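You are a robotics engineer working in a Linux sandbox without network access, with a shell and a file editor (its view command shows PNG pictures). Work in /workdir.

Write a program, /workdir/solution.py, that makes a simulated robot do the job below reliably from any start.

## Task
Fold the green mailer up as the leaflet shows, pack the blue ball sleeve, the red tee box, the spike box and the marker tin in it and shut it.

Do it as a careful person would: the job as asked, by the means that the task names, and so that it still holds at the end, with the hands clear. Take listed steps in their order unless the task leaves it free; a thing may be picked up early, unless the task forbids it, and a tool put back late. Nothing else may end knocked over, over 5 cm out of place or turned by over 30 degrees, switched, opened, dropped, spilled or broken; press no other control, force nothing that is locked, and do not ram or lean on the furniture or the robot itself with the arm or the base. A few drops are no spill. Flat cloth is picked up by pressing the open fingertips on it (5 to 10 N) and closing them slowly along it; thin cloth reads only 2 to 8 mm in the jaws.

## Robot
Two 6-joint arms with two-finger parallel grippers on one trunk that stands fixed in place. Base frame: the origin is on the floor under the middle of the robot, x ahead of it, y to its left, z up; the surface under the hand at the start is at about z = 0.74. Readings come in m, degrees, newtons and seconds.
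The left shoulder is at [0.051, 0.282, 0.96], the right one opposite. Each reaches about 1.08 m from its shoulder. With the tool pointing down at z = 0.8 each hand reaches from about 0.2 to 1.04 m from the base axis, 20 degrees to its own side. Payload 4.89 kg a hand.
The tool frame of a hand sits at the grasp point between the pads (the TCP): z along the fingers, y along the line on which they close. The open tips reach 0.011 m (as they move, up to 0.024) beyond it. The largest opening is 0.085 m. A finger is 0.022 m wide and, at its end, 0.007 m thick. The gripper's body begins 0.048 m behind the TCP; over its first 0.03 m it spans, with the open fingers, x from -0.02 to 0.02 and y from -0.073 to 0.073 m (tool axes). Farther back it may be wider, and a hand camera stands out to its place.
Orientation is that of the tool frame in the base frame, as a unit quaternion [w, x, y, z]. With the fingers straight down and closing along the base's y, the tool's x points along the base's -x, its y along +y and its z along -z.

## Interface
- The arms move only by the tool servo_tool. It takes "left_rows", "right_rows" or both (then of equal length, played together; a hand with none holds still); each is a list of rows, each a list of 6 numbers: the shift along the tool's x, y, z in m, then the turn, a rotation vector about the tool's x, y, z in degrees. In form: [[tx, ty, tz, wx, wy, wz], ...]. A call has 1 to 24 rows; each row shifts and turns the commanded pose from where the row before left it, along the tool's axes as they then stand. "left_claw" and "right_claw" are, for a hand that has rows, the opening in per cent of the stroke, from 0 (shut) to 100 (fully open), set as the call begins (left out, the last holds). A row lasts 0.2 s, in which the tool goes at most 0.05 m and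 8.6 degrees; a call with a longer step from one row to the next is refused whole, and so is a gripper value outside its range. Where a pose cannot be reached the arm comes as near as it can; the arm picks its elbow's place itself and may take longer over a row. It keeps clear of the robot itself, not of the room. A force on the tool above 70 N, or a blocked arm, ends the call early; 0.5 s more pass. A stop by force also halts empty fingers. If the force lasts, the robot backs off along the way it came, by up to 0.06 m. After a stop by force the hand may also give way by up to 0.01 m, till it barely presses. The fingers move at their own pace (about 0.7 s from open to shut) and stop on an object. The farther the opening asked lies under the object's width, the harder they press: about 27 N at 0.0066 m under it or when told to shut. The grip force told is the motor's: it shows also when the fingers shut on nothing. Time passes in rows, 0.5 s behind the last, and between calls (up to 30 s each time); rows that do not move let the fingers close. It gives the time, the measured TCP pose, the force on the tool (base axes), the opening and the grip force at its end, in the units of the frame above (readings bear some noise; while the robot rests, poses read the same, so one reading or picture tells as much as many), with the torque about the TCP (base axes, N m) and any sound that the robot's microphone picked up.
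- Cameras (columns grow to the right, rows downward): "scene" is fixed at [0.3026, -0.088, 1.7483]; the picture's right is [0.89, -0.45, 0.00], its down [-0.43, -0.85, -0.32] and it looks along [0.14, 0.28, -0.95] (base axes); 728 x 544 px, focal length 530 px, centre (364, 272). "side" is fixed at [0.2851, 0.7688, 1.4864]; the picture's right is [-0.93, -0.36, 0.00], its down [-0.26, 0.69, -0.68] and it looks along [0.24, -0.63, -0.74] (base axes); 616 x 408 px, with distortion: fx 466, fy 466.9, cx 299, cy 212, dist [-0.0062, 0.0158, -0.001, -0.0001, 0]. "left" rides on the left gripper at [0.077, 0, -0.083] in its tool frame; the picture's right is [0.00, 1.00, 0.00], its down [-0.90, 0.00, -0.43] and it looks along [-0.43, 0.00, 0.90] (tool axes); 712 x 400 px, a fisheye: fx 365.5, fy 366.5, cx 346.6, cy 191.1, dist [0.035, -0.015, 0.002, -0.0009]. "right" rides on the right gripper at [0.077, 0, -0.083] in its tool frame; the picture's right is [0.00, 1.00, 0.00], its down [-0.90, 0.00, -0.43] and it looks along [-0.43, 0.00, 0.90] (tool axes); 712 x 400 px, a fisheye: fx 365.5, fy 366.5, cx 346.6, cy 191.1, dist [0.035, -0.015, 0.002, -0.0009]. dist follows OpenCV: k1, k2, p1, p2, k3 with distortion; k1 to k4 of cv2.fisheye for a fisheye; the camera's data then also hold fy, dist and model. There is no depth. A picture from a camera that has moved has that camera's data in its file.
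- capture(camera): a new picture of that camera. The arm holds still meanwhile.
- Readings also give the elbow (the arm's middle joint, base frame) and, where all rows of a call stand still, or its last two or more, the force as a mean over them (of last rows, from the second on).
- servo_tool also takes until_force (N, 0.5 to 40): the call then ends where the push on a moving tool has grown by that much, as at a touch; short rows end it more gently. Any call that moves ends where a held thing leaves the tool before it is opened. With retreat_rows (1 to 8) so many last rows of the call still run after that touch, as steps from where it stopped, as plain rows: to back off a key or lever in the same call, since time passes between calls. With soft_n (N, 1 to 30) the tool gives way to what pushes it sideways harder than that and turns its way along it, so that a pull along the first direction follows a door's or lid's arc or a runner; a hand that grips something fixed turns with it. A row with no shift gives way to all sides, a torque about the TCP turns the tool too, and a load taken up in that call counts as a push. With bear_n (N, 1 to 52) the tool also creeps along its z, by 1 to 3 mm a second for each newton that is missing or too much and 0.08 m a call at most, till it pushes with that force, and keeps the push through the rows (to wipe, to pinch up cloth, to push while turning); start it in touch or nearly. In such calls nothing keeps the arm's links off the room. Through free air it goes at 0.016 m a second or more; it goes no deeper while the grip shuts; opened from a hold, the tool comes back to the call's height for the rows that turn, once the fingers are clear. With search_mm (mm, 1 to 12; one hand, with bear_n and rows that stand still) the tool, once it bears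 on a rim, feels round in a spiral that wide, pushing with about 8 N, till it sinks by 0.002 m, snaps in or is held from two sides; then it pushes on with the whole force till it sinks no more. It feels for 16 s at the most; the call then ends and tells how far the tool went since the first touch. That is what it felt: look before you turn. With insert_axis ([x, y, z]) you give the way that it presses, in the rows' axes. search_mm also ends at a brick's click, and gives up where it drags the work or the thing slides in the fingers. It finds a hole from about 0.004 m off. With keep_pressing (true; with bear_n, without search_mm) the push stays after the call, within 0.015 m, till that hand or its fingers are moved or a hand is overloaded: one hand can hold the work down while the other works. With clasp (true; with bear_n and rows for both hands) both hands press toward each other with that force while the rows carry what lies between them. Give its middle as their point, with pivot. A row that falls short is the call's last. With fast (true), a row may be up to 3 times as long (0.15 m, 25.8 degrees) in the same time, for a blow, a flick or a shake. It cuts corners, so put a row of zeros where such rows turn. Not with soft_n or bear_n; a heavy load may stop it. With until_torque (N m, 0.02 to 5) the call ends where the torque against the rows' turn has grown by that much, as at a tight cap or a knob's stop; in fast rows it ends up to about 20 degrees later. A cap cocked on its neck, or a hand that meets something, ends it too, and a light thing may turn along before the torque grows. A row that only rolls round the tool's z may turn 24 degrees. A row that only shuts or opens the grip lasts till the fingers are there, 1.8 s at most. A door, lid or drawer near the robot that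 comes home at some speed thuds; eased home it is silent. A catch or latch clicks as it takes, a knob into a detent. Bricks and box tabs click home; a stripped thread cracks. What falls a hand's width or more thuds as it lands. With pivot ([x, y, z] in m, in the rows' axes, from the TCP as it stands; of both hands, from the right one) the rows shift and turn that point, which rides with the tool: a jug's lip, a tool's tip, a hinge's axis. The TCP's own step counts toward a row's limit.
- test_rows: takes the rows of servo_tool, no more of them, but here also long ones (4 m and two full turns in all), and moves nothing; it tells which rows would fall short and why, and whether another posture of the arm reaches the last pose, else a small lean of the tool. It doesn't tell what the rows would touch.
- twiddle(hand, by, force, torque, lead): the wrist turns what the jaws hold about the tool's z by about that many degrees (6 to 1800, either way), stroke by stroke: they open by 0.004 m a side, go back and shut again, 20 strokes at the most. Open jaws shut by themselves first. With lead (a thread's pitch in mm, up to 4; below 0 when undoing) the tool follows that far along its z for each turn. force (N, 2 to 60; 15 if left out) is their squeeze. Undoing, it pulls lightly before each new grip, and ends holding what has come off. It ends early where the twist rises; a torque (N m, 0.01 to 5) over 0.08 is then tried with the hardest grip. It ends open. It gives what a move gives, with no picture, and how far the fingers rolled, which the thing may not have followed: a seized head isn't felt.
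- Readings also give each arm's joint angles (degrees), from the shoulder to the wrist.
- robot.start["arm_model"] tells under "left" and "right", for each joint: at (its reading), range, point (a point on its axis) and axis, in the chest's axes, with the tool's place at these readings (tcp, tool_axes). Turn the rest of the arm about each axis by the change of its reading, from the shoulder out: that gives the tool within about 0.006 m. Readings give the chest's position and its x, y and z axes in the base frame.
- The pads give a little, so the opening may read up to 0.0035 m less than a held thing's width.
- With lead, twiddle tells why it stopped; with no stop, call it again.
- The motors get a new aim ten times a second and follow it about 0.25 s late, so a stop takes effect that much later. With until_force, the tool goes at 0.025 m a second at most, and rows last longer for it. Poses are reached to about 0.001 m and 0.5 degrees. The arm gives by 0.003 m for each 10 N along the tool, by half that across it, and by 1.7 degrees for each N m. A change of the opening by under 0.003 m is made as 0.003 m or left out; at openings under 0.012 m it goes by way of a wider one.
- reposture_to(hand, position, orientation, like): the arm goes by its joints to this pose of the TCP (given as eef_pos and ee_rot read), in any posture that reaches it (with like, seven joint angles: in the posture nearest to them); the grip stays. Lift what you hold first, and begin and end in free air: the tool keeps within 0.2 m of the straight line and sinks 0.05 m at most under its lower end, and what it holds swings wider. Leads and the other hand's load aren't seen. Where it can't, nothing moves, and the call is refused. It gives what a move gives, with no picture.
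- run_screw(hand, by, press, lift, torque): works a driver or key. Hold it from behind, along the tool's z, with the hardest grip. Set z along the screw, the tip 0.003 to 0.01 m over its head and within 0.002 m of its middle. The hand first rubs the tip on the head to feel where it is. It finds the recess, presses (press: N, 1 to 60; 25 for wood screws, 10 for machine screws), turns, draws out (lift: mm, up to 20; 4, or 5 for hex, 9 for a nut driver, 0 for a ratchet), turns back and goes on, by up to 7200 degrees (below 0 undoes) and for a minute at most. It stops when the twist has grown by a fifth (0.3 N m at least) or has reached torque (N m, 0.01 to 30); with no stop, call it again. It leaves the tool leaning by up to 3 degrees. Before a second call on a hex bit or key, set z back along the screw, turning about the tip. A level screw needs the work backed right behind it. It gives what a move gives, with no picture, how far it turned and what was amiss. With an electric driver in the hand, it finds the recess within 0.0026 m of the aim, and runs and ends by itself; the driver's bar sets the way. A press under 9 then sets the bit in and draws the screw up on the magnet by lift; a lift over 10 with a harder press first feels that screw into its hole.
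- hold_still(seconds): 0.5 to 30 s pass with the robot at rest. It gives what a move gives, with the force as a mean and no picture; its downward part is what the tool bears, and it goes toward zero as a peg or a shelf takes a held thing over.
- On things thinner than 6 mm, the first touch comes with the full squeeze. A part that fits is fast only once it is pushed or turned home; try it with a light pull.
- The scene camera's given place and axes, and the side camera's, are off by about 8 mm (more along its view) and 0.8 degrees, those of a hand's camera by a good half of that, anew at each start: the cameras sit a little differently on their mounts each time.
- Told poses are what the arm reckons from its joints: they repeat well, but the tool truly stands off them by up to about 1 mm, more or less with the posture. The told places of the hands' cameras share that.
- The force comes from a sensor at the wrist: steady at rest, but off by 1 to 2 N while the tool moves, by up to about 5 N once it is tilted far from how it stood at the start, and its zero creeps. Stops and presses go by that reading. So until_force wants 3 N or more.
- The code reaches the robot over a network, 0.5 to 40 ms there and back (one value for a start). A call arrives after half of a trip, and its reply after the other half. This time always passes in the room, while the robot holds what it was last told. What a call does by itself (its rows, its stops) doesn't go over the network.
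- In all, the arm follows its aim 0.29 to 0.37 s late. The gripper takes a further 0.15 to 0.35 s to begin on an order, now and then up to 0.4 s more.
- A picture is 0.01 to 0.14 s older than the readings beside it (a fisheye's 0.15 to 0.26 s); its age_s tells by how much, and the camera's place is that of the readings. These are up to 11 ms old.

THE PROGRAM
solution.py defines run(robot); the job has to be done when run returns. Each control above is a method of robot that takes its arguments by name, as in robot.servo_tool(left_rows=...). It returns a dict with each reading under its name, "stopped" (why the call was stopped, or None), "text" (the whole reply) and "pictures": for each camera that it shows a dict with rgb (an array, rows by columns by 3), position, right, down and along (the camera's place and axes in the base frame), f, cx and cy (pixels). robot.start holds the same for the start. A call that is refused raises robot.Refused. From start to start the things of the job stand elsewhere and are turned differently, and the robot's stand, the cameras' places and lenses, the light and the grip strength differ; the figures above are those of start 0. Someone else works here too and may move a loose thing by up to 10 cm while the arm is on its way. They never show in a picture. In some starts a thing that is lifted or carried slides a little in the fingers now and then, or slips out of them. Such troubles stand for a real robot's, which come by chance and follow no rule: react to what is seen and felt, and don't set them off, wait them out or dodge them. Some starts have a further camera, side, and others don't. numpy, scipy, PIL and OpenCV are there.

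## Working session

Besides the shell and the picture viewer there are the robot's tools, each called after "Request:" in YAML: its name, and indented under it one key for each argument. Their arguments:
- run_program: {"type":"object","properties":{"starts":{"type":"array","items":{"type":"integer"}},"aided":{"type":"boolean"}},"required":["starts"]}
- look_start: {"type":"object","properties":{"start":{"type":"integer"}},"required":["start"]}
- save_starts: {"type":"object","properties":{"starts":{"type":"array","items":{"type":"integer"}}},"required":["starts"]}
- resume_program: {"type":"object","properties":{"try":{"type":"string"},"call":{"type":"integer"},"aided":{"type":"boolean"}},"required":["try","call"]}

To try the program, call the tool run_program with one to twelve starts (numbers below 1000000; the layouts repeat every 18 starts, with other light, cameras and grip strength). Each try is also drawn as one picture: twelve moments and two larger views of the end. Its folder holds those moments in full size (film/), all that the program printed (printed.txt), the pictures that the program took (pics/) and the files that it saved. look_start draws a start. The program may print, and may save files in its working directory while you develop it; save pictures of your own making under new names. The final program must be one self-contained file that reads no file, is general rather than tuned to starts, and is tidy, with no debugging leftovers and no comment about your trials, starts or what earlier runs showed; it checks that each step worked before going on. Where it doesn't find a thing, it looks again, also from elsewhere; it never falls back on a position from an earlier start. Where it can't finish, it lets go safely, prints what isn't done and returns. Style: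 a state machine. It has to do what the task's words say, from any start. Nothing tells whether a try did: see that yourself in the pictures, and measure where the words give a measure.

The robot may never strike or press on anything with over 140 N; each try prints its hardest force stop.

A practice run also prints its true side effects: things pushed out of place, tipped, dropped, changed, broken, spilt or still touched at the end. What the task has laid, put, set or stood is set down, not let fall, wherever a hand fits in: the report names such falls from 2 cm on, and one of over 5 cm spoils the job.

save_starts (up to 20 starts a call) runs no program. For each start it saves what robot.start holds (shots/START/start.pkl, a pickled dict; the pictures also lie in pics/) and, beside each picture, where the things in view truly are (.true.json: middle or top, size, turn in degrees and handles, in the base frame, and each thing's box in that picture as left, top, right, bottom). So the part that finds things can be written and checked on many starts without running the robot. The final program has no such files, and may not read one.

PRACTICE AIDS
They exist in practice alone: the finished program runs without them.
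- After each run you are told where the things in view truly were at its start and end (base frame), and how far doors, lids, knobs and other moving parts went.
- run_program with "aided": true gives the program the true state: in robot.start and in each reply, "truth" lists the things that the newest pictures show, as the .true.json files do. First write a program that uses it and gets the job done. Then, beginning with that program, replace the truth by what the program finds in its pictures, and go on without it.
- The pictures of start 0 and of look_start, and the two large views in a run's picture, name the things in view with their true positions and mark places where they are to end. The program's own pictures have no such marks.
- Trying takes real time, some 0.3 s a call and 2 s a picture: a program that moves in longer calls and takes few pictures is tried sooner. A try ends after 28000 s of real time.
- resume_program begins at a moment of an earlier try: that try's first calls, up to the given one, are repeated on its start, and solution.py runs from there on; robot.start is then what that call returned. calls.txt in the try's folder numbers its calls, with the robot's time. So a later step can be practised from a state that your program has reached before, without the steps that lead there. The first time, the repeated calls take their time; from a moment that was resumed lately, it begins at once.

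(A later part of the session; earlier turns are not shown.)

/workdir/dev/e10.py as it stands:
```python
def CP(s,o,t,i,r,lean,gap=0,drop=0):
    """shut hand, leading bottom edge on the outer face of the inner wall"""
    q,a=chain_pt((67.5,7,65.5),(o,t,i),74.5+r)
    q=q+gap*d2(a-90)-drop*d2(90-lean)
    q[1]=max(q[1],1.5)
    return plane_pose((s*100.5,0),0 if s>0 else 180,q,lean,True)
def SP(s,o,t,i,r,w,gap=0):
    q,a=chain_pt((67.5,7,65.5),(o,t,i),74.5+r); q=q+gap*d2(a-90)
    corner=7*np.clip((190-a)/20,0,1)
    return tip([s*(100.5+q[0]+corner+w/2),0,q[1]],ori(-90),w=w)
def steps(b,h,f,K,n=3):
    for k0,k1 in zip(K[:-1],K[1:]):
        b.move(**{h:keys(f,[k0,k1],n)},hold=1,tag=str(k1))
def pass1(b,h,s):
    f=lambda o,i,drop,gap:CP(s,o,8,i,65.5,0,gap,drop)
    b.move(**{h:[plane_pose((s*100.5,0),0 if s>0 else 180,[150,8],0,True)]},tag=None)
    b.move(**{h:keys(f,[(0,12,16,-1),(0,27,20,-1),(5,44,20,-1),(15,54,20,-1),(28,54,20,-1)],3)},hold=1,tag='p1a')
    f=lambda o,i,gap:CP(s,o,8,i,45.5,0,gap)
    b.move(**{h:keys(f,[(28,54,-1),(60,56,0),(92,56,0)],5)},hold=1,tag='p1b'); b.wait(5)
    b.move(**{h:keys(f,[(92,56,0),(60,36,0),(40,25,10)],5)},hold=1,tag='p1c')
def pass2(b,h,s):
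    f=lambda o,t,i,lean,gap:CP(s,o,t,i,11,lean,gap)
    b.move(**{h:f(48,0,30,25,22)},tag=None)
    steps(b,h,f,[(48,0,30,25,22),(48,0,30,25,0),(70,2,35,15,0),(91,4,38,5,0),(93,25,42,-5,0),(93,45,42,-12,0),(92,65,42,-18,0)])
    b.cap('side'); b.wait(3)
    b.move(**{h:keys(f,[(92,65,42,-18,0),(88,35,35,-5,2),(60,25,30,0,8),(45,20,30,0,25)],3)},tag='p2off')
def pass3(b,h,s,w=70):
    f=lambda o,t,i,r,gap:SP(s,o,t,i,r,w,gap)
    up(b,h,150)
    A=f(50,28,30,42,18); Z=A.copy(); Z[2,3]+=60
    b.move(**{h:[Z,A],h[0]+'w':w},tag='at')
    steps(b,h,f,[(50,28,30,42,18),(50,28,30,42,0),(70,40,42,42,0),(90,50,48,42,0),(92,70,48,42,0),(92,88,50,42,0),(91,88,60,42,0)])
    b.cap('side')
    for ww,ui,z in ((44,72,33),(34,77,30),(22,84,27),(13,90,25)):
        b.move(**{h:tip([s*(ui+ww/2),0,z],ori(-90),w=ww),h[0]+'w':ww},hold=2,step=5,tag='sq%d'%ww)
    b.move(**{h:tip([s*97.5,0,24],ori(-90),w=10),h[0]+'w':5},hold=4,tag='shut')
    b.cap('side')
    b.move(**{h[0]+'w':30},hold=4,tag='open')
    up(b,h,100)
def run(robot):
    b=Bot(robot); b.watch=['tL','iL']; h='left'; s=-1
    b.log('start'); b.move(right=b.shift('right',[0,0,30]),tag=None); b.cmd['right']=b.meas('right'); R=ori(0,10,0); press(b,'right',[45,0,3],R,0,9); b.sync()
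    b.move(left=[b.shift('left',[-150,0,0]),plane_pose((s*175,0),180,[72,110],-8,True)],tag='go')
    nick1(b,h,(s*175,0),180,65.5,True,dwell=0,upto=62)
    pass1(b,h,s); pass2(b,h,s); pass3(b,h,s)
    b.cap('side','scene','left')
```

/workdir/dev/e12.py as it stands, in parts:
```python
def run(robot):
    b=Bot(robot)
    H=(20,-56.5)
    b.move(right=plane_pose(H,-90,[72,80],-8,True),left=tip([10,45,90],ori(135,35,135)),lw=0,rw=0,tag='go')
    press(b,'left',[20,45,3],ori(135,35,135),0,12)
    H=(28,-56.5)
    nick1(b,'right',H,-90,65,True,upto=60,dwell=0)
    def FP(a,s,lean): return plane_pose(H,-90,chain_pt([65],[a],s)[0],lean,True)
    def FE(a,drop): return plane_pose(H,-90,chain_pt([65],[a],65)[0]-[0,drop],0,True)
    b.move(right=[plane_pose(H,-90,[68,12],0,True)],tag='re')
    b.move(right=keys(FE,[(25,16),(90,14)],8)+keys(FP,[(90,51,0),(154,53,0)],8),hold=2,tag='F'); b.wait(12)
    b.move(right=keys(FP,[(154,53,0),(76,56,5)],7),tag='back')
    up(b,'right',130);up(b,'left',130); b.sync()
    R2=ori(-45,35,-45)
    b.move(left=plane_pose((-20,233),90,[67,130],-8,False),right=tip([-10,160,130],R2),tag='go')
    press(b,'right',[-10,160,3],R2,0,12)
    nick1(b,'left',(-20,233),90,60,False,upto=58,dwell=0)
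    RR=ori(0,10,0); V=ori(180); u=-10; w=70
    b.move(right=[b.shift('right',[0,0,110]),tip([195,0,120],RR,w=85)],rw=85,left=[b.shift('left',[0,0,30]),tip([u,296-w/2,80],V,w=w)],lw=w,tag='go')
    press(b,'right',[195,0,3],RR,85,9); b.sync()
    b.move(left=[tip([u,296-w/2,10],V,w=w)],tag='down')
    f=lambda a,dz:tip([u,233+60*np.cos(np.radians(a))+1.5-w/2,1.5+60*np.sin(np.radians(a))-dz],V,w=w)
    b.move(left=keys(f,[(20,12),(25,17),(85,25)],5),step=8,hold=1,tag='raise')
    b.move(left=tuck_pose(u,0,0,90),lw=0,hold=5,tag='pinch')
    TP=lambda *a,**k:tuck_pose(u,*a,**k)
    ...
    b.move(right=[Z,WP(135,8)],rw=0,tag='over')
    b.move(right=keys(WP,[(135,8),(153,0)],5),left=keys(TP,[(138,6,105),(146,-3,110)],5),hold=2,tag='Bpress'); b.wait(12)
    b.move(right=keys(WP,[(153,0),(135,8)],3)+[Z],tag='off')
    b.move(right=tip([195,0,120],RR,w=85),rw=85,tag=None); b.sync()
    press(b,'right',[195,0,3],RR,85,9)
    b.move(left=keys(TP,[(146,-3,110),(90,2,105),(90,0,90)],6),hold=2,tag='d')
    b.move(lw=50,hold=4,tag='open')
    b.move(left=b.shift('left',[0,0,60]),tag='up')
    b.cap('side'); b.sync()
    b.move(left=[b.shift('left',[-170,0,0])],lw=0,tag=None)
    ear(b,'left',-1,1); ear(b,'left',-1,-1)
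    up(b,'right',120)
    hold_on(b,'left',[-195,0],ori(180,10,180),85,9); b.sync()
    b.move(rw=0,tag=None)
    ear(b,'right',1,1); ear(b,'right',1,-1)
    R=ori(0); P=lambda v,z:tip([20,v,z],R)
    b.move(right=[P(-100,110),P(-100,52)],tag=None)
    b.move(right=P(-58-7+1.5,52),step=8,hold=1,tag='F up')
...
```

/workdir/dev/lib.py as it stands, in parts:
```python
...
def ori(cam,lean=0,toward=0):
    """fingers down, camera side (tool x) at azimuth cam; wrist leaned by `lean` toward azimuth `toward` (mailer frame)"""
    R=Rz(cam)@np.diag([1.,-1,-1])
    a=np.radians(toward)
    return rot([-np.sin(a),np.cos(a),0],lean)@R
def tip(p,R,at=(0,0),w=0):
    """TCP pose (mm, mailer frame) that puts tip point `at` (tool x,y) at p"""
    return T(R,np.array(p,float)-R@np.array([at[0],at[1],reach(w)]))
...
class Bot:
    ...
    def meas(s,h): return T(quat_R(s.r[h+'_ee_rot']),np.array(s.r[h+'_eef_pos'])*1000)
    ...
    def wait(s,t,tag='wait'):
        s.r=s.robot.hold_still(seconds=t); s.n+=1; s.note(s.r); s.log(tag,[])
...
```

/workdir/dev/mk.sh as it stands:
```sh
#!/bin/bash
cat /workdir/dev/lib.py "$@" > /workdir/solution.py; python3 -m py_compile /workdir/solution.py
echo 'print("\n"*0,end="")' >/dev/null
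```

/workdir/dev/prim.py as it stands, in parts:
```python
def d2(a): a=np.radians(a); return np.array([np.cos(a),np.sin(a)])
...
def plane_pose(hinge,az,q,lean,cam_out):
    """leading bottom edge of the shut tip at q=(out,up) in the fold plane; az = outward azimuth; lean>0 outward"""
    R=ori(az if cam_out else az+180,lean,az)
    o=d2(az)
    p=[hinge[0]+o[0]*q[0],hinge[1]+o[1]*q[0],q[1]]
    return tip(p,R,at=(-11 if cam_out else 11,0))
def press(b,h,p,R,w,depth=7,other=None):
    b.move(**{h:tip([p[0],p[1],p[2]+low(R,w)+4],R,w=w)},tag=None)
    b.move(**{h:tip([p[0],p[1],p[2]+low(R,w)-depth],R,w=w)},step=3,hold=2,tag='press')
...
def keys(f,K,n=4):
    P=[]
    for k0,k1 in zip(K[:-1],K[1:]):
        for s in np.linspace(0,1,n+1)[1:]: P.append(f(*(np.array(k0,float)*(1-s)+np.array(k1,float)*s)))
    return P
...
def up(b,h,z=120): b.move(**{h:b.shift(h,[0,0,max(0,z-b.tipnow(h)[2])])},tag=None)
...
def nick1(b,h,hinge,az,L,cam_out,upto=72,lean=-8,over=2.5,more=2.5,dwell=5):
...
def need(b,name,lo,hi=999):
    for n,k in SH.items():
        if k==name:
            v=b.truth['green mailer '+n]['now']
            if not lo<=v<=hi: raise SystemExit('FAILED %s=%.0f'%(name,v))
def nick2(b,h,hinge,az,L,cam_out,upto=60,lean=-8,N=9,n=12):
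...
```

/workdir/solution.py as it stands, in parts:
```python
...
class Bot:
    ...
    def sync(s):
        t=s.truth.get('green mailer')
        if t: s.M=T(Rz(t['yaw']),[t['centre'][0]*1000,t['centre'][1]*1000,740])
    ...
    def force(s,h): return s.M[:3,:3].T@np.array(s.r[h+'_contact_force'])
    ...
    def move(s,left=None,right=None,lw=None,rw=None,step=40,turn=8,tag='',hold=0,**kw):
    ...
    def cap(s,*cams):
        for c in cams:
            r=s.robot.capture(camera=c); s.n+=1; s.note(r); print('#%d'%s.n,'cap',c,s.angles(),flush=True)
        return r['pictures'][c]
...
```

Request:
resume_program:
  try: "024_start4"
  call: 1
  aided: true

```text
start 4: the program ran to its end; ended at 16 s after 7 calls; force stops 0; side effects: prize box is still touched; picture: runs/025_start4/film.png
truly, at the start (base frame, m): green mailer middle [0.429, 0.252, 0.741], turned -90.0 degrees; blue ball sleeve middle [0.549, -0.045, 0.772], turned -19.0 degrees; green mailer inside top [0.433, 0.252, 0.743], turned -90.0 degrees; red tee box middle [0.524, -0.119, 0.76], turned -19.0 degrees; spike box middle [0.457, -0.178, 0.762], turned -19.0 degrees; marker tin middle [0.543, -0.207, 0.759], turned -19.0 degrees; prize goods board middle [0.524, -0.119, 0.744], turned -19.0 degrees; green mailer back wall middle [0.519, 0.252, 0.741], turned to -0.0 degrees (shut 90.0, open 0.0); green mailer right back ear middle [0.518, 0.13, 0.741], turned to 0.0 degrees (shut 90.0, open 0.0); green mailer lid middle [0.608, 0.253, 0.741], turned to -0.0 degrees (shut 90.0, open 0.0); green mailer right lid wing middle [0.608, 0.138, 0.741], turned to 0.0 degrees (shut 90.0, open 0.0); green mailer right outer wall middle [0.43, 0.118, 0.741], turned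 to -0.0 degrees (shut 90.0, open 0.0); green mailer right wall top middle [0.43, 0.081, 0.741], turned to 0.0 degrees (shut 90.0, open 0.0); green mailer left back ear middle [0.517, 0.375, 0.741], turned to 0.0 degrees (shut 90.0, open 0.0); green mailer tuck flap middle [0.692, 0.253, 0.741], turned to -0.0 degrees (shut 90.0, open 0.0); green mailer right inner wall middle [0.43, 0.044, 0.741], turned to 0.0 degrees (shut 90.0, open 0.0)
truly, at the end (base frame, m): green mailer middle [0.431, 0.252, 0.742], turned -90.0 degrees; blue ball sleeve middle [0.549, -0.045, 0.772], turned -19.0 degrees; green mailer inside top [0.435, 0.252, 0.743], turned -90.0 degrees; red tee box middle [0.524, -0.119, 0.76], turned -19.0 degrees; spike box middle [0.457, -0.178, 0.762], turned -19.0 degrees; marker tin middle [0.543, -0.207, 0.759], turned -19.0 degrees; green mailer back wall middle [0.521, 0.253, 0.742], turned to 0.2 degrees (shut 90.0, open 0.0); green mailer front wall middle [0.342, 0.252, 0.742], turned to -0.1 degrees (shut 90.0, open 0.0); green mailer right back ear middle [0.52, 0.13, 0.742], turned to 0.1 degrees (shut 90.0, open 0.0); green mailer lid middle [0.61, 0.253, 0.742], turned to -0.1 degrees (shut 90.0, open 0.0); green mailer right outer wall middle [0.432, 0.118, 0.742], turned to 0.2 degrees (shut 90.0, open 0.0); green mailer left back ear middle [0.519, 0.375, 0.742], turned to 0.1 degrees (shut 90.0, open 0.0); green mailer right front ear middle [0.343, 0.129, 0.742], turned to 0.2 degrees (shut 90.0, open 0.0); green mailer left outer wall middle [0.431, 0.387, 0.742], turned to 0.2 degrees (shut 90.0, open 0.0); green mailer right lid wing middle [0.61, 0.139, 0.742], turned to 0.0 degrees (shut 90.0, open 0.0); green mailer right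 wall top middle [0.432, 0.081, 0.742], turned to -0.0 degrees (shut 90.0, open 0.0)
truly, parts that move: green mailer back wall turns from 90 (shut) to 0 (open) degrees: -0 at the start, -0 to 0.2 on the way, 0.2 at the end; green mailer right back ear turns from 90 (shut) to 0 (open) degrees: 0 at the start, 0 to 0.1 on the way, 0.1 at the end; green mailer lid turns from 90 (shut) to 0 (open) degrees: -0 at the start, -0.1 to -0 on the way, -0.1 at the end; green mailer right lid wing turns from 90 (shut) to 0 (open) degrees: 0 at the start, 0 to 0 on the way, 0 at the end; green mailer right outer wall turns from 90 (shut) to 0 (open) degrees: -0 at the start, -0 to 0.4 on the way, 0.2 at the end; green mailer right wall top turns from 90 (shut) to 0 (open) degrees: 0 at the start, 0 to 0 on the way, -0 at the end; green mailer left back ear turns from 90 (shut) to 0 (open) degrees: 0 at the start, 0 to 0.1 on the way, 0.1 at the end; green mailer tuck flap turns from 90 (shut) to 0 (open) degrees: -0 at the start, -0 to -0 on the way, -0 at the end
#1 go t5 L [ 9.1 45.1 89. ] F[0.5 1.5 0.8] w0 R [  20.  -139.7   82. ] F[0.4 0.1 0.5] w0 | 0 0 1 y-0 t0
#3 press t8 L [19.9 45.6  8.7] F[ 0.8 -5.2 37.2] w0 | 0 0 1 y-0 t0
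#5 edge t11 R [  28.2 -131.5    1.9] F[ 0.6 -9.   1.6] w0 | 0 2 2 y-0 t0 (l35)
  drift left [ 2.3  0.7 11.1] 0.56 [  -6.3   28.1    0.   117.   116.5   68.5 -146.8]
  drift right [ 1.2 -0.2  0.6] 0.61 [ 55.7  43.4   0.   87.4 125.8  82.9  55.2]
[0.2 1.2 0.6]
#6 lift t14 R [  28.6 -109.1   58.4] F[-0.6 -0.2  0.3] w0 | 0 2 2 y-0 t0 (l38)
  drift left [ 2.5  0.8 11.1] 0.69 [  -6.3   28.1    0.   117.   116.5   68.4 -146.9]
  drift right [-7.6 -0.6  0. ] 0.18 [ 54.2  39.6   0.   84.2 119.   83.4  53.9]
#7 free t16 R [  28.2 -151.    66.1] F[-0.1  0.7  0.2] w0 | 0 2 2 y-0 t0 (l37)
  drift left [ 2.5  0.8 11.1] 0.69 [  -6.3   28.1    0.   117.   116.5   68.4 -146.9]
  drift right [-6.5 -0.2  0.8] 0.18 [ 57.1  37.2   0.   87.3 120.1  83.1  56.9]
t: 16.4
left_eef_pos: [0.4862, 0.2425, 0.7681]
left_ee_rot: [0.121, 0.88, 0.365, -0.278]
left_contact_force: [-0.6, -2.1, 37.3]
left_ft_torque: [-0.01, 0.3, -0.16]
left_gripper_width: 0.0
left_finger_force: 18.9
left_joint angles: [-6.3, 28.1, 0.0, 117.0, 116.5, 68.4, -146.9]
left_elbow: [0.26, 0.4349, 1.3351]
right_eef_pos: [0.2814, 0.2238, 0.8299]
right_ee_rot: [-0.071, 0.0, 0.998, 0.001]
right_contact_force: [0.7, 0.1, 0.2]
right_ft_torque: [-0.02, 0.11, -0.01]
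right_gripper_width: 0.0
right_finger_force: 23.0
right_joint angles: [57.1, 37.2, 0.0, 87.3, 120.1, 83.1, 56.9]
right_elbow: [0.1931, -0.2, 1.2989]
right joints allow a turn about the tool's z of: [110.0, -230.0]
chest position: [-0.0006, -0.0002, 0.96]
chest axes: [[1.0, 0.0, 0.0006], [0.0, 1.0, 0.0003], [-0.0006, -0.0003, 1.0]]
```

```bash
cd /workdir/dev; stat -c %y ../runs/025_start4/solution.py; cat >> prim.py <<'EOF'
def nick3(b,h,hinge,az,L,cam_out,upto=58,lean=-4,N=12,more=4):
    P=lambda q:plane_pose(hinge,az,np.array(q,float),lean,cam_out)
    o=np.append(d2(az),0)
    b.move(**{h:P([L+9,25])},tag=None)
    for k in range(3):
        b.move(**{h:[P([L+9,4]),P([L+7,-0.3])]},tag=None)
        r=L-1.5
        b.move(**{h:P([r,-0.3])},step=5,hold=1,tag='edge')
        for j in range(3):
            n=b.force(h)@o
            if n>N-3: break
            r-=min(3,(N-n)/3.5)
            b.move(**{h:P([r,-0.3])},hold=1,tag='edge+')
        f=lambda a:P(np.array([0,1.5])+np.array([r-L,0])+(L-more*min(a/40,1))*d2(a)+1.8*d2(a-90))
        b.move(**{h:keys(f,[(0,),(30,)],10)},tag='lift')
        if b.force(h)@o>3.5: break
        b.move(**{h:P([L+9,35])},tag='again')
    b.move(**{h:keys(f,[(30,),(upto,)],5)},tag='lift')
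    q=np.array([0,1.5])+(L+8)*d2(upto-6)
    b.move(**{h:[P(q),P([L+10,q[1]])]},tag='free')
EOF
python3 - <<'EOF'
s=open('e12.py').read()
s=s.replace("nick1(b,'right',H,-90,65,True,upto=60,dwell=0)","nick3(b,'right',H,-90,65,True); need(b,'F',15)")
s=s.replace("nick1(b,'left',(-20,233),90,60,False,upto=58,dwell=0)","nick3(b,'left',(-20,233),90,60,False); need(b,'tuck',15)")
s=s.replace("    b.cap('side'); b.sync()\n","    b.cap('side'); b.sync(); need(b,'B',70); need(b,'F',70)\n")
open('e12.py','w').write(s)
s=open('prim.py').read()
s=s.replace("raise SystemExit(","raise RuntimeError(")
open('prim.py','w').write(s)
EOF
./mk.sh model.py prim.py e12.py
```

```text
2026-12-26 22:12:47.373375642 +0000
```

Request:
run_program:
  starts: [4]
  aided: true

```text
start 4: the program crashed; ended at 16 s after 9 calls; force stops 0; side effects: prize box is still touched; picture: runs/026_start4/film.png
truly, at the start (base frame, m): green mailer middle [0.429, 0.252, 0.741], turned -90.0 degrees; blue ball sleeve middle [0.549, -0.045, 0.772], turned -19.0 degrees; green mailer inside top [0.433, 0.252, 0.743], turned -90.0 degrees; red tee box middle [0.524, -0.119, 0.76], turned -19.0 degrees; spike box middle [0.457, -0.178, 0.762], turned -19.0 degrees; marker tin middle [0.543, -0.207, 0.759], turned -19.0 degrees; prize goods board middle [0.524, -0.119, 0.744], turned -19.0 degrees; green mailer back wall middle [0.519, 0.252, 0.741], turned to -0.0 degrees (shut 90.0, open 0.0); green mailer right back ear middle [0.518, 0.13, 0.741], turned to 0.0 degrees (shut 90.0, open 0.0); green mailer lid middle [0.608, 0.253, 0.741], turned to -0.0 degrees (shut 90.0, open 0.0); green mailer right lid wing middle [0.608, 0.138, 0.741], turned to 0.0 degrees (shut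 90.0, open 0.0); green mailer right outer wall middle [0.43, 0.118, 0.741], turned to -0.0 degrees (shut 90.0, open 0.0); green mailer right wall top middle [0.43, 0.081, 0.741], turned to 0.0 degrees (shut 90.0, open 0.0); green mailer left back ear middle [0.517, 0.375, 0.741], turned to 0.0 degrees (shut 90.0, open 0.0); green mailer tuck flap middle [0.692, 0.253, 0.741], turned to -0.0 degrees (shut 90.0, open 0.0); green mailer right inner wall middle [0.43, 0.044, 0.741], turned to 0.0 degrees (shut 90.0, open 0.0)
truly, at the end (base frame, m): green mailer middle [0.432, 0.252, 0.742], turned -90.0 degrees; blue ball sleeve middle [0.549, -0.045, 0.772], turned -19.0 degrees; green mailer inside top [0.436, 0.252, 0.743], turned -90.0 degrees; red tee box middle [0.524, -0.119, 0.76], turned -19.0 degrees; spike box middle [0.457, -0.178, 0.762], turned -19.0 degrees; marker tin middle [0.543, -0.207, 0.759], turned -19.0 degrees; green mailer back wall middle [0.522, 0.253, 0.742], turned to 0.2 degrees (shut 90.0, open 0.0); green mailer front wall middle [0.342, 0.252, 0.746], turned to 6.9 degrees (shut 90.0, open 0.0); green mailer right back ear middle [0.521, 0.13, 0.742], turned to 0.1 degrees (shut 90.0, open 0.0); green mailer lid middle [0.61, 0.253, 0.742], turned to -0.1 degrees (shut 90.0, open 0.0); green mailer right front ear middle [0.344, 0.129, 0.745], turned to -0.0 degrees (shut 90.0, open 0.0); green mailer right outer wall middle [0.432, 0.118, 0.742], turned to 0.6 degrees (shut 90.0, open 0.0); green mailer left back ear middle [0.52, 0.375, 0.742], turned to 0.1 degrees (shut 90.0, open 0.0); green mailer left outer wall middle [0.431, 0.387, 0.742], turned to 0.5 degrees (shut 90.0, open 0.0); green mailer right lid wing middle [0.611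, 0.139, 0.742], turned to 0.0 degrees (shut 90.0, open 0.0); green mailer right wall top middle [0.432, 0.081, 0.742], turned to -0.0 degrees (shut 90.0, open 0.0)
truly, parts that move: green mailer back wall turns from 90 (shut) to 0 (open) degrees: -0 at the start, -0 to 4.1 on the way, 0.2 at the end; green mailer right back ear turns from 90 (shut) to 0 (open) degrees: 0 at the start, 0 to 0.1 on the way, 0.1 at the end; green mailer lid turns from 90 (shut) to 0 (open) degrees: -0 at the start, -0.1 to -0 on the way, -0.1 at the end; green mailer right lid wing turns from 90 (shut) to 0 (open) degrees: 0 at the start, 0 to 0 on the way, 0 at the end; green mailer right outer wall turns from 90 (shut) to 0 (open) degrees: -0 at the start, -0 to 0.9 on the way, 0.6 at the end; green mailer right wall top turns from 90 (shut) to 0 (open) degrees: 0 at the start, 0 to 0 on the way, -0 at the end; green mailer left back ear turns from 90 (shut) to 0 (open) degrees: 0 at the start, 0 to 0.1 on the way, 0.1 at the end; green mailer tuck flap turns from 90 (shut) to 0 (open) degrees: -0 at the start, -0 to -0 on the way, -0 at the end
#1 go t4 L [10.  44.7 90.4] F[0.8 1.6 0.7] w0 R [  20.2 -138.6   80.9] F[-0.1 -0.2 -0.1] w0 | 0 0 1 y-0 t0
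#3 press t8 L [19.6 45.7  8.7] F[-0.1 -2.8 35.3] w0 | 0 0 1 y-0 t0
#6 edge t11 R [  28.7 -133.7    0.9] F[ 1.2 -9.4  3.4] w0 | 0 0 1 y-0 t0 (l35)
#7 lift t14 R [  28.5 -127.5   31. ] F[  1.7 -18.9   1.5] w0 B=4 F=15 | 0 2 5 y-0 t4 (l34)
#8 lift t15 R [ 28.1 -99.4  53.5] F[ 0.   0.2 -0.1] w0 B=0 F=7 | 0 3 2 y-0 t0 (l34)
#9 free t16 R [  28.2 -142.    60.1] F[-0.3  0.5 -0.2] w0 | 0 3 2 y-0 t0 (l34)
Traceback (most recent call last):
  File "solution.py", line 304, in run
    nick3(b,'right',H,-90,65,True); need(b,'F',15)
                                    ~~~~^^^^^^^^^^
  File "solution.py", line 263, in need
    if not lo<=v<=hi: raise RuntimeError('FAILED %s=%.0f'%(name,v))
                      ^^^^^^^^^^^^^^^^^^^^^^^^^^^^^^^^^^^^^^^^^^^^^
RuntimeError: FAILED F=7
```

```bash
cd /workdir; d=$(ls -d runs/* | tail -1); stat -c %y $d/solution.py; cat $d/printed.txt | cut -c1-190 | head -32
```

```text
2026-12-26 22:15:25.760842187 +0000
#1 go t4 L [10.  44.7 90.4] F[0.8 1.6 0.7] w0 R [  20.2 -138.6   80.9] F[-0.1 -0.2 -0.1] w0 | 0 0 1 y-0 t0
#3 press t8 L [19.6 45.7  8.7] F[-0.1 -2.8 35.3] w0 | 0 0 1 y-0 t0
#6 edge t11 R [  28.7 -133.7    0.9] F[ 1.2 -9.4  3.4] w0 | 0 0 1 y-0 t0 (l35)
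#7 lift t14 R [  28.5 -127.5   31. ] F[  1.7 -18.9   1.5] w0 B=4 F=15 | 0 2 5 y-0 t4 (l34)
#8 lift t15 R [ 28.1 -99.4  53.5] F[ 0.   0.2 -0.1] w0 B=0 F=7 | 0 3 2 y-0 t0 (l34)
#9 free t16 R [  28.2 -142.    60.1] F[-0.3  0.5 -0.2] w0 | 0 3 2 y-0 t0 (l34)
Traceback (most recent call last):
  File "solution.py", line 304, in run
    nick3(b,'right',H,-90,65,True); need(b,'F',15)
                                    ~~~~^^^^^^^^^^
  File "solution.py", line 263, in need
    if not lo<=v<=hi: raise RuntimeError('FAILED %s=%.0f'%(name,v))
                      ^^^^^^^^^^^^^^^^^^^^^^^^^^^^^^^^^^^^^^^^^^^^^
RuntimeError: FAILED F=7
```

```bash
cd /workdir/dev; sed -i "s/press(b,'left',\[20,45,3\]/press(b,'left',[15,15,3]/; s/left=tip(\[10,45,90\]/left=tip([5,25,90]/; s/tip(\[-10,160,130\],R2)/tip([0,185,130],R2)/; s/press(b,'right',\[-10,160,3\]/press(b,'right',[0,185,3]/" e12.py; sed -i "s/N=12,more=4/N=12,more=3/" prim.py; ./mk.sh model.py prim.py e12.py
```

```text
(no output)
```

Request:
run_program:
  starts: [4]
  aided: true

```text
start 4: the program ran to its end; ended at 231 s after 82 calls; force stops 0; side effects: prize box left inner is still touched; picture: runs/027_start4/film.png
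truly, at the start (base frame, m): green mailer middle [0.429, 0.252, 0.741], turned -90.0 degrees; blue ball sleeve middle [0.549, -0.045, 0.772], turned -19.0 degrees; green mailer inside top [0.433, 0.252, 0.743], turned -90.0 degrees; red tee box middle [0.524, -0.119, 0.76], turned -19.0 degrees; spike box middle [0.457, -0.178, 0.762], turned -19.0 degrees; marker tin middle [0.543, -0.207, 0.759], turned -19.0 degrees; prize goods board middle [0.524, -0.119, 0.744], turned -19.0 degrees; green mailer back wall middle [0.519, 0.252, 0.741], turned to -0.0 degrees (shut 90.0, open 0.0); green mailer right back ear middle [0.518, 0.13, 0.741], turned to 0.0 degrees (shut 90.0, open 0.0); green mailer lid middle [0.608, 0.253, 0.741], turned to -0.0 degrees (shut 90.0, open 0.0); green mailer right lid wing middle [0.608, 0.138, 0.741], turned to 0.0 degrees (shut 90.0, open 0.0); green mailer right outer wall middle [0.43, 0.118, 0.741], turned to -0.0 degrees (shut 90.0, open 0.0); green mailer right wall top middle [0.43, 0.081, 0.741], turned to 0.0 degrees (shut 90.0, open 0.0); green mailer left back ear middle [0.517, 0.375, 0.741], turned to 0.0 degrees (shut 90.0, open 0.0); green mailer tuck flap middle [0.692, 0.253, 0.741], turned to -0.0 degrees (shut 90.0, open 0.0); green mailer right inner wall middle [0.43, 0.044, 0.741], turned to 0.0 degrees (shut 90.0, open 0.0)
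truly, at the end (base frame, m): green mailer middle [0.438, 0.252, 0.742], turned -90.0 degrees; blue ball sleeve middle [0.549, -0.045, 0.772], turned -19.0 degrees; green mailer inside top [0.442, 0.252, 0.743], turned -90.0 degrees; red tee box middle [0.524, -0.119, 0.76], turned -19.0 degrees; spike box middle [0.457, -0.178, 0.762], turned -19.0 degrees; marker tin middle [0.543, -0.207, 0.759], turned -19.0 degrees; green mailer left inner wall middle [0.437, 0.46, 0.741], turned to 0.5 degrees (shut 90.0, open 0.0); green mailer left wall top middle [0.437, 0.423, 0.741], turned to -0.5 degrees (shut 90.0, open 0.0); green mailer left outer wall middle [0.437, 0.387, 0.742], turned to -0.0 degrees (shut 90.0, open 0.0); green mailer left front ear middle [0.405, 0.348, 0.774], turned to 93.5 degrees (shut 90.0, open 0.0); green mailer left back ear middle [0.47, 0.351, 0.775], turned to 86.2 degrees (shut 90.0, open 0.0); green mailer left lid wing middle [0.498, 0.367, 0.863], turned to 0.6 degrees (shut 90.0, open 0.0); green mailer tuck flap middle [0.498, 0.252, 0.948], turned to 5.3 degrees (shut 90.0, open 0.0); green mailer right lid wing middle [0.496, 0.138, 0.863], turned to 9.0 degrees (shut 90.0, open 0.0); green mailer front wall middle [0.38, 0.252, 0.775], turned to 88.1 degrees (shut 90.0, open 0.0); green mailer back wall middle [0.496, 0.252, 0.775], turned to 87.4 degrees (shut 90.0, open 0.0)
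truly, parts that move: green mailer back wall turns from 90 (shut) to 0 (open) degrees: -0 at the start, -0 to 146.6 on the way, 87.4 at the end; green mailer right back ear turns from 90 (shut) to 0 (open) degrees: 0 at the start, -24.7 to 148.1 on the way, 88.2 at the end; green mailer lid turns from 90 (shut) to 0 (open) degrees: -0 at the start, -4.1 to 9 on the way, 6.5 at the end; green mailer right lid wing turns from 90 (shut) to 0 (open) degrees: 0 at the start, -0.8 to 9 on the way, 9 at the end; green mailer right outer wall turns from 90 (shut) to 0 (open) degrees: -0 at the start, -0.8 to 0.7 on the way, 0.1 at the end; green mailer right wall top turns from 90 (shut) to 0 (open) degrees: 0 at the start, -0.5 to 0 on the way, -0.4 at the end; green mailer left back ear turns from 90 (shut) to 0 (open) degrees: 0 at the start, -10.9 to 145.4 on the way, 86.2 at the end; green mailer tuck flap turns from 90 (shut) to 0 (open) degrees: -0 at the start, -39.5 to 89.3 on the way, 5.3 at the end
 2 y0 t0 (r22)
#40 raise t83 L [-10.3 205.6  37.8] F[0.6 3.8 2.1] w71 tuck=82 | -0 -1 2 y0 t0 (r21)
#41 pinch t85 L [-10.1 232.4  33.5] F[ 1.2 -0.   1.3] w3 tuck=89 | -0 -1 2 y0 t0 (r21)
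#42 swing t90 L [ -9.9 -91.  141.6] F[3.6 1.5 2.3] w3 lid=9 tuck=-40 | -0 0 2 y0 t0 (r21)
#44 over t94 R [65.6 34.1 42.4] F[ 0.1 -0.  -0.1] w0 B=137 eBR=-3 | -1 -1 1 y0 t0
#45 Bpress t96 L [-10.4 -98.6 135.2] F[-0.8 -3.5  2.5] w3 R [65.3 23.  31.4] F[ 0.6  8.  13.9] w0 B=143 lid=2 tuck=-35 eBR=-12 | -0 -1 1 y0 t0
#46 wait t108 B=147 lid=-4 tuck=-33 eBR=-25 | -0 -1 1 y0 t0 (l4) (r12)
#47 off t110 R [ 66.   28.5 105.7] F[ 0.3  0.2 -1. ] w0 B=142 lid=3 tuck=-35 eBR=-18 | -0 0 1 y-1 t0
#50 press t114 R [194.3   1.8   4.6] F[ 0.5 -2.8 20.2] w86 eBR=-16 | -0 0 2 y0 t0
#51 d t118 L [ -9.8  55.1 210.4] F[ 2.5 -0.   4.2] w3 lid=2 tuck=-1 eBR=-11 | -0 0 2 y0 t0 (r21)
#52 open t121 L [-10.2  55.6 213.9] F[1.2 0.4 1. ] w50 | -0 0 2 y0 t0 (r21)
#53 up t122 L [-10.   54.8 272.6] F[0.1 0.4 0.5] w50 | -0 0 2 y0 t0 (r21)
#54 cap side | -0 0 2 y0 t0
#57 ear t131 L [-66.   30.6  26.5] F[ 0.7 -1.1 -0.7] w0 B=81 eBL=145 | 1 2 2 y-1 t0 (r22)
#58 wait t142 | 1 2 2 y-1 t0 (r21)
#59 off t145 L [-148.9   18.7  117. ] F[ 0.9  0.8 -1. ] w0 eBL=86 | 1 2 2 y-1 t0 (r21)
#61 ear t152 L [-66.5 -29.4  27.1] F[ 0.1  1.7 -0.1] w0 F=78 eFL=157 | 1 4 2 y-1 t0 (r21)
#62 wait t162 | 1 4 2 y-1 t0 (r21)
#63 off t166 L [-151.7  -20.1  117.4] F[ 1.1  0.5 -0.7] w0 eFL=94 | 1 4 2 y-1 t0 (r20)
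#67 press t173 L [-196.    -0.1    3.5] F[ 4.2 -4.8 23.1] w86 | 1 4 2 y-1 t0
#70 ear t183 R [65.5 32.  26.1] F[ 1.4  1.  -0.7] w0 B=77 wR=9 eBR=148 | -1 1 2 y-0 t0 (l22)
#71 wait t193 | -1 1 2 y-0 t0 (l22)
#72 off t197 R [148.   19.5 116. ] F[ 1.1  0.1 -1.9] w0 eBR=88 | -1 1 2 y-0 t0 (l22)
#74 ear t203 R [ 66.2 -28.2  26.4] F[ 0.6  1.3 -0.5] w0 F=81 eFR=154 | -1 3 2 y-0 t0 (l22)
#75 wait t214 | -1 2 2 y-0 t0 (l22)
#76 off t217 R [150.8 -18.6 116.5] F[ 0.7  0.3 -0.5] w0 eFR=92 | -1 2 2 y-0 t0 (l22)
#78 F up t222 R [ 21.1 -63.2  52.1] F[ 1.1 -3.1  0.6] w0 F=92 | -1 4 2 y-0 t0 (l22)
#79 F off t226 R [ 20.7 140.7 215.6] F[0.3 0.7 0.2] w0 F=88 | -1 4 2 y-0 t0 (l22)
#80 B up t228 R [ 20.4  40.7 215.5] F[ 0.2  1.7 -0.1] w0 lid=6 tuck=8 | -1 4 2 y-0 t0 (l21)
#81 B off t231 R [150.6 -19.6 279.7] F[-0.4  0.5  0.3] w0 B=87 tuck=5 | -1 4 2 y-0 t0 (l21)
#82 cap side | -1 4 2 y-0 t0
  drift left [0.5 2.4 7.1] 1.42 [ -32.5   15.7    0.   145.3  157.1   81.2 -121.5]
  drift right [ 0.3 -0.7 -0.3] 0.47 [ 43.4  17.9   0.   83.8 102.   89.9 -46.3]
```

```bash
cd /workdir; d=$(ls -d runs/* | tail -1); stat -c %y $d/solution.py; cat $d/printed.txt | cut -c1-190 | head -28
```

```text
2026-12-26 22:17:07.351099866 +0000
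#1 go t4 L [ 4.9 24.6 90. ] F[0.9 1.5 0.8] w0 R [  20.5 -138.8   80.9] F[-0.1  0.  -0.3] w0 | 0 0 1 y-0 t0
#3 press t8 L [15.  15.2  8.7] F[ 1.7 -5.5 38.2] w0 | 0 0 1 y-0 t0
#6 edge t11 R [  28.4 -133.7    0.9] F[ 0.4 -9.4  4. ] w0 | 0 0 1 y-0 t0 (l38)
#7 lift t14 R [  28.4 -120.9   31.6] F[-0.3 -0.3 -0.3] w0 F=2 | 0 1 1 y-0 t0 (l38)
#8 again t14 R [  28.2 -141.3   35.9] F[-0.1  0.6  0. ] w0 | 0 1 1 y-0 t0 (l38)
#10 edge t17 R [  28.5 -132.6    0.7] F[-1.7 -6.4  3.3] w0 | 0 1 1 y-0 t0 (l37)
#11 edge+ t18 R [  28.5 -132.5    0.8] F[ 0.6 -9.8  4.1] w0 | 0 1 1 y-0 t0 (l38)
#12 lift t20 R [  28.8 -123.7   31.6] F[  0.4 -11.4   1.3] w0 F=30 | 0 2 1 y1 t0 (l37)
#13 lift t22 R [ 28.4 -99.9  54. ] F[-0.1 -5.5  2.3] w0 F=60 | 0 2 1 y1 t0 (l37)
#14 free t23 R [  28.4 -142.1   59.9] F[0.2 0.4 0. ] w0 F=26 | 0 2 1 y1 t0 (l37)
#15 re t24 R [  28.9 -135.1   12.2] F[0.  0.2 0.2] w0 | 0 2 1 y1 t0 (l37)
#16 F t28 R [ 27.7 -22.7  31.6] F[ 0.8 -7.9 10.8] w0 F=146 eFL=-23 eFR=-23 | 0 2 1 y1 t0 (l36)
#17 wait t41 eFL=-28 eFR=-28 | 0 2 1 y1 t0 (l37) (r11)
#18 back t43 R [ 28.5 -81.7  54.2] F[0.3 1.2 0. ] w0 F=88 eFL=-13 eFR=-13 | 0 2 1 y1 t0 (l37)
#21 go t51 L [-20.1 310.3 130.9] F[ 1.7 -0.8  0.5] w0 R [  0.4 185.9 130.3] F[ 1.1  1.7 -1.5] w0 | -0 0 2 y0 t0
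#23 press t55 R [  0.1 186.    9. ] F[ 4.7 -1.8 17.1] w0 | -0 0 2 y0 t0
#26 edge t58 L [-20.2 305.    0.7] F[ 0.7  8.  -0.5] w0 | -0 0 2 y0 t0 (r18)
#27 edge+ t59 L [-20.6 304.6   1. ] F[ 0.3 10.9 -0.3] w0 | -0 0 2 y0 t0 (r19)
#28 lift t62 L [-20.1 291.7  30. ] F[ 1.1 -0.1 -0.6] w0 tuck=4 | -0 -1 2 y0 t0 (r18)
#29 again t63 L [-20.  312.5  36. ] F[ 1.2 -0.1 -0.8] w0 | -0 -1 2 y0 t0 (r19)
#31 edge t65 L [-20.2 304.2   0.8] F[1.2 7.9 0.9] w0 | -0 -1 1 y0 t0 (r19)
#32 edge+ t66 L [-20.2 304.    1.2] F[ 1.9 10.1  0.6] w0 | -0 -1 2 y0 t0 (r19)
#33 lift t69 L [-20.6 294.2  30.7] F[-0.3  8.2  0.5] w0 tuck=34 | -0 -1 2 y0 t0 (r19)
#34 lift t70 L [-20.5 274.1  50.3] F[1.6 4.1 1.4] w0 tuck=61 | -0 -1 2 y0 t0 (r18)
#35 free t72 L [-19.9 313.1  56.3] F[ 1.2 -0.2  0.9] w0 tuck=27 | -0 -1 2 y0 t0 (r18)
#36 go t75 L [ -9.8 260.9  80.1] F[0.2 0.1 0.4] w70 R [194.7   0.7 120. ] F[ 0.3  0.2 -0.4] w85 | -0 -1 2 y0 t0
#38 press t78 R [194.5   1.3   4.6] F[ 3.5 -3.8 20.7] w86 | -0 -1 2 y0 t0
#39 down t79 L [-10.3 260.7  10.5] F[ 0.9 -0.   0.2] w70 | -0 0 2 y0 t0 (r22)
```

```bash
cd /workdir/dev; python3 - <<'EOF'
s=open('e10.py').read()
s=s[:s.index('def pass1')]
s+='''
def pass1(b,h,s):
    f=lambda o,i,drop,gap:CP(s,o,8,i,65.5,0,gap,drop)
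    b.move(**{h:[plane_pose((s*100.5,0),0 if s>0 else 180,[150,8],0,True)]+keys(f,[(0,12,16,-1),(0,27,20,-1),(5,44,20,-1),(15,54,20,-1),(28,54,20,-1)],3)},tag='p1a')
    f=lambda o,i,gap:CP(s,o,8,i,45.5,0,gap)
    b.move(**{h:keys(f,[(28,54,-1),(60,56,0),(92,56,0)],4)},hold=10,tag='p1b')
    b.move(**{h:keys(f,[(92,56,0),(60,36,0),(40,25,10)],3)},tag='p1c')
def pass2(b,h,s):
    f=lambda o,t,i,lean,gap:CP(s,o,t,i,11,lean,gap)
    b.move(**{h:f(46,0,30,25,22)},tag=None)
    steps(b,h,f,[(46,0,30,25,22),(46,0,30,25,0),(90,4,38,5,0),(91,30,45,-8,0),(91,60,45,-18,0),(91,85,45,-22,0)])
    b.cap('side'); b.wait(3)
    b.move(**{h:keys(f,[(91,85,45,-22,0),(88,45,35,-5,2),(60,35,30,0,8),(45,30,30,0,25)],3)},tag='p2off')
def pass3(b,h,s,w=70):
    f=lambda o,t,i,r,gap:SP(s,o,t,i,r,w,gap)
    up(b,h,150)
    A=f(50,38,30,42,18); Z=A.copy(); Z[2,3]+=60
    b.move(**{h:[Z,A],h[0]+'w':w},tag='at')
    steps(b,h,f,[(50,38,30,42,18),(50,38,30,42,0),(90,60,45,42,0),(92,88,45,42,0),(91,90,60,42,0)])
    for ww,ui,z in ((34,77,29),(22,84,27),(14,90,25)):
        b.move(**{h:tip([s*(ui+ww/2),0,z],ori(-90),w=ww),h[0]+'w':ww},hold=1,step=5,tag='sq%d'%ww)
    b.move(**{h:tip([s*97.3,0,24],ori(-90),w=10),h[0]+'w':7},hold=3,tag='shut')
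    b.cap('side')
    b.move(**{h[0]+'w':30},hold=3,tag='open')
    up(b,h,100)
def run(robot):
    b=Bot(robot); b.watch=['tR','iR']; h='right'; s=1
    R=ori(180,10,180)
    up(b,'left',110); b.cmd['left']=b.meas('left')
    b.move(left=[tip([-45,0,110],R)],lw=0,right=[plane_pose((s*175,0),0,[72,110],-4,True)],tag='go')
    press(b,'left',[-45,0,3],R,0,10); b.sync()
    nick3(b,h,(s*175,0),0,65.5,True,N=9,more=2)
    pass1(b,h,s); pass2(b,h,s); pass3(b,h,s)
    b.cap('side','right')
'''
open('e14.py','w').write(s)
EOF
./mk.sh model.py prim.py e14.py
```

```text
(no output)
```

Request:
resume_program:
  try: "027_start4"
  call: 82
  aided: true

```text
start 4: the program ran to its end; ended at 292 s after 39 calls; force stops 0; side effects: prize box is still touched; picture: runs/028_start4/film.png
truly, at the start (base frame, m): green mailer middle [0.429, 0.252, 0.741], turned -90.0 degrees; blue ball sleeve middle [0.549, -0.045, 0.772], turned -19.0 degrees; green mailer inside top [0.433, 0.252, 0.743], turned -90.0 degrees; red tee box middle [0.524, -0.119, 0.76], turned -19.0 degrees; spike box middle [0.457, -0.178, 0.762], turned -19.0 degrees; marker tin middle [0.543, -0.207, 0.759], turned -19.0 degrees; prize goods board middle [0.524, -0.119, 0.744], turned -19.0 degrees; green mailer back wall middle [0.519, 0.252, 0.741], turned to -0.0 degrees (shut 90.0, open 0.0); green mailer right back ear middle [0.518, 0.13, 0.741], turned to 0.0 degrees (shut 90.0, open 0.0); green mailer lid middle [0.608, 0.253, 0.741], turned to -0.0 degrees (shut 90.0, open 0.0); green mailer right lid wing middle [0.608, 0.138, 0.741], turned to 0.0 degrees (shut 90.0, open 0.0); green mailer right outer wall middle [0.43, 0.118, 0.741], turned to -0.0 degrees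 (shut 90.0, open 0.0); green mailer right wall top middle [0.43, 0.081, 0.741], turned to 0.0 degrees (shut 90.0, open 0.0); green mailer left back ear middle [0.517, 0.375, 0.741], turned to 0.0 degrees (shut 90.0, open 0.0); green mailer tuck flap middle [0.692, 0.253, 0.741], turned to -0.0 degrees (shut 90.0, open 0.0); green mailer right inner wall middle [0.43, 0.044, 0.741], turned to 0.0 degrees (shut 90.0, open 0.0)
truly, at the end (base frame, m): green mailer middle [0.439, 0.252, 0.741], turned -90.0 degrees; blue ball sleeve middle [0.549, -0.045, 0.772], turned -19.0 degrees; green mailer inside top [0.443, 0.252, 0.743], turned -90.0 degrees; red tee box middle [0.524, -0.119, 0.76], turned -19.0 degrees; spike box middle [0.457, -0.178, 0.762], turned -19.0 degrees; marker tin middle [0.543, -0.207, 0.759], turned -19.0 degrees; green mailer right inner wall middle [0.44, 0.138, 0.816], turned to 59.6 degrees (shut 90.0, open 0.0); green mailer left front ear middle [0.406, 0.348, 0.775], turned to 93.4 degrees (shut 90.0, open 0.0); green mailer left back ear middle [0.473, 0.352, 0.776], turned to 86.2 degrees (shut 90.0, open 0.0); green mailer right lid wing middle [0.502, 0.139, 0.863], turned to 9.0 degrees (shut 90.0, open 0.0); green mailer front wall middle [0.382, 0.252, 0.775], turned to 87.9 degrees (shut 90.0, open 0.0); green mailer right wall top middle [0.44, 0.109, 0.797], turned to 41.0 degrees (shut 90.0, open 0.0); green mailer back wall middle [0.499, 0.253, 0.775], turned to 84.9 degrees (shut 90.0, open 0.0); green mailer left outer wall middle [0.439, 0.387, 0.742], turned to 0.1 degrees (shut 90.0, open 0.0); green mailer right front ear middle [0.407, 0.154, 0.775], turned to 89.2 degrees (shut 90.0, open 0.0); green mailer right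 back ear middle [0.474, 0.154, 0.776], turned to 88.0 degrees (shut 90.0, open 0.0)
truly, parts that move: green mailer back wall turns from 90 (shut) to 0 (open) degrees: -0 at the start, -0 to 146.6 on the way, 84.9 at the end; green mailer right back ear turns from 90 (shut) to 0 (open) degrees: 0 at the start, -24.7 to 148.1 on the way, 88 at the end; green mailer lid turns from 90 (shut) to 0 (open) degrees: -0 at the start, -4.1 to 9 on the way, 1.1 at the end; green mailer right lid wing turns from 90 (shut) to 0 (open) degrees: 0 at the start, -0.8 to 9 on the way, 9 at the end; green mailer right outer wall turns from 90 (shut) to 0 (open) degrees: -0 at the start, -0.8 to 90.5 on the way, 88.9 at the end; green mailer right wall top turns from 90 (shut) to 0 (open) degrees: 0 at the start, -0.5 to 74.1 on the way, 41 at the end; green mailer left back ear turns from 90 (shut) to 0 (open) degrees: 0 at the start, -10.9 to 145.4 on the way, 86.2 at the end; green mailer tuck flap turns from 90 (shut) to 0 (open) degrees: -0 at the start, -39.5 to 89.3 on the way, 5.3 at the end
dge t241 R [250.9   0.1   1.5] F[1.1 0.7 0.2] w0 | 0 0 1 y-0 t0 (l29)
#8 edge+ t242 R [250.9   0.1   1.6] F[ 5.  -0.7  0.7] w0 | 0 0 1 y-0 t0 (l29)
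#9 edge+ t243 R [250.8   0.2   1.6] F[8.8 0.3 1.5] w0 | 0 0 1 y-0 t0 (l29)
#10 lift t245 R [242.2   0.5  34.1] F[12.1  0.3  4.1] w0 tR=14 iR=15 | 0 1 1 y-0 t0 (l29)
#11 lift t247 R [219.4   0.3  58.2] F[ 6.4 -0.1  7.6] w0 tR=9 iR=50 | -1 1 1 y-0 t0 (l29)
#12 free t248 R [261.8   0.   61.4] F[-0.3  0.2  0. ] w0 tR=-0 iR=20 | -1 1 1 y-0 t0 (l29)
#13 p1a t251 R [178.4  -0.2  82.9] F[ 1.8 -0.1 -0.1] w0 oR=23 tR=14 iR=56 | -1 1 1 y-0 t0 (l28)
#14 p1b t256 R [67.9  0.  96. ] F[ 0.2 -0.3  1.1] w0 oR=87 tR=12 iR=58 | -1 1 1 y-0 t0 (l29)
#15 p1c t258 R [193.5   0.8  90.5] F[-0.2  0.4  0.4] w0 oR=45 tR=1 iR=31 | -1 1 1 y-0 t0 (l28)
#17 (46, 0, 30, 25, 0) t261 R [167.6   0.5  60.2] F[ 0.7 -0.3 -1.3] w0 eBR=88 | -1 1 1 y-0 t0 (l29)
#18 (90, 4, 38, 5, 0) t263 R [106.2  -0.5  83.9] F[ 1.9 -0.1  0.5] w0 eBR=90 oR=90 | -1 1 1 y-0 t0 (l28)
#19 (91, 30, 45, -8, 0) t264 R [97.8  0.8 81.8] F[4.5 1.5 4.6] w0 tR=15 iR=55 | -1 1 1 y-0 t0 (l28)
#20 (91, 60, 45, -18, 0) t266 R [93.9  0.8 76.7] F[1.5 2.1 6.5] w0 tR=34 iR=65 | -1 1 1 y-0 t0 (l28)
#21 (91, 85, 45, -22, 0) t267 R [93.3  0.7 71.4] F[ 0.   0.7 10.9] w0 oR=89 tR=68 iR=48 | -1 1 1 y-0 t0 (l28)
#22 cap side | -1 1 1 y-0 t0
#23 wait t271 tR=72 iR=43 | -1 1 1 y-0 t0 (l28) (r10)
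#24 p2off t273 R [185.2   0.6  72.9] F[-0.6  0.7  0.6] w0 eBR=88 oR=50 tR=38 iR=34 | -1 1 1 y-0 t0 (l28)
#26 at t278 R [184.5   0.7 106.8] F[-0.6  0.5  0.2] w71 | -1 1 1 y-0 t0 (l28)
#27 (50, 38, 30, 42, 0) t279 R [168.9   0.3  98.3] F[0.5 0.6 0.2] w71 | -1 1 1 y-0 t0 (l28)
#28 (90, 60, 45, 42, 0) t280 R [89.8  0.3 63.7] F[0.7 0.9 1.3] w71 oR=89 tR=58 iR=47 | -1 1 1 y-0 t0 (l28)
#29 (92, 88, 45, 42, 0) t282 R [96.5  0.1 41.2] F[-0.5  0.7  1.8] w71 tR=74 iR=58 | -1 1 1 y-0 t0 (l28)
#30 (91, 90, 60, 42, 0) t283 R [106.7   0.3  33.6] F[-2.5  0.   0.4] w71 eFR=89 iR=76 | -1 1 1 y-0 t0 (l28)
#31 sq34 t285 R [95.4  0.3 29.4] F[-0.8 -0.3  0.9] w34 tR=72 iR=87 | -1 1 1 y-0 t0 (l28)
#32 sq22 t286 R [95.6  0.3 27.1] F[-1.4 -0.8  1.1] w22 iR=95 | -1 1 1 y-0 t0 (l28)
#33 sq14 t287 R [95.9  0.1 26.5] F[-7.1  1.2  2.3] w15 iR=102 | -1 1 1 y-0 t0 (l28)
#34 shut t289 R [97.5  0.4 26.2] F[-3.7  0.3  2.7] w9 tR=70 iR=110 | 0 1 1 y-0 t0 (l28)
#35 cap side | 0 1 1 y-0 t0
#36 open t291 R [97.4  0.1 27.5] F[-1.1  0.9  0.8] w31 tR=66 iR=98 | 0 1 1 y-0 t0 (l28)
#38 cap side tR=41 iR=60 | 0 1 1 y-0 t0
#39 cap right | 0 1 1 y-0 t0
```

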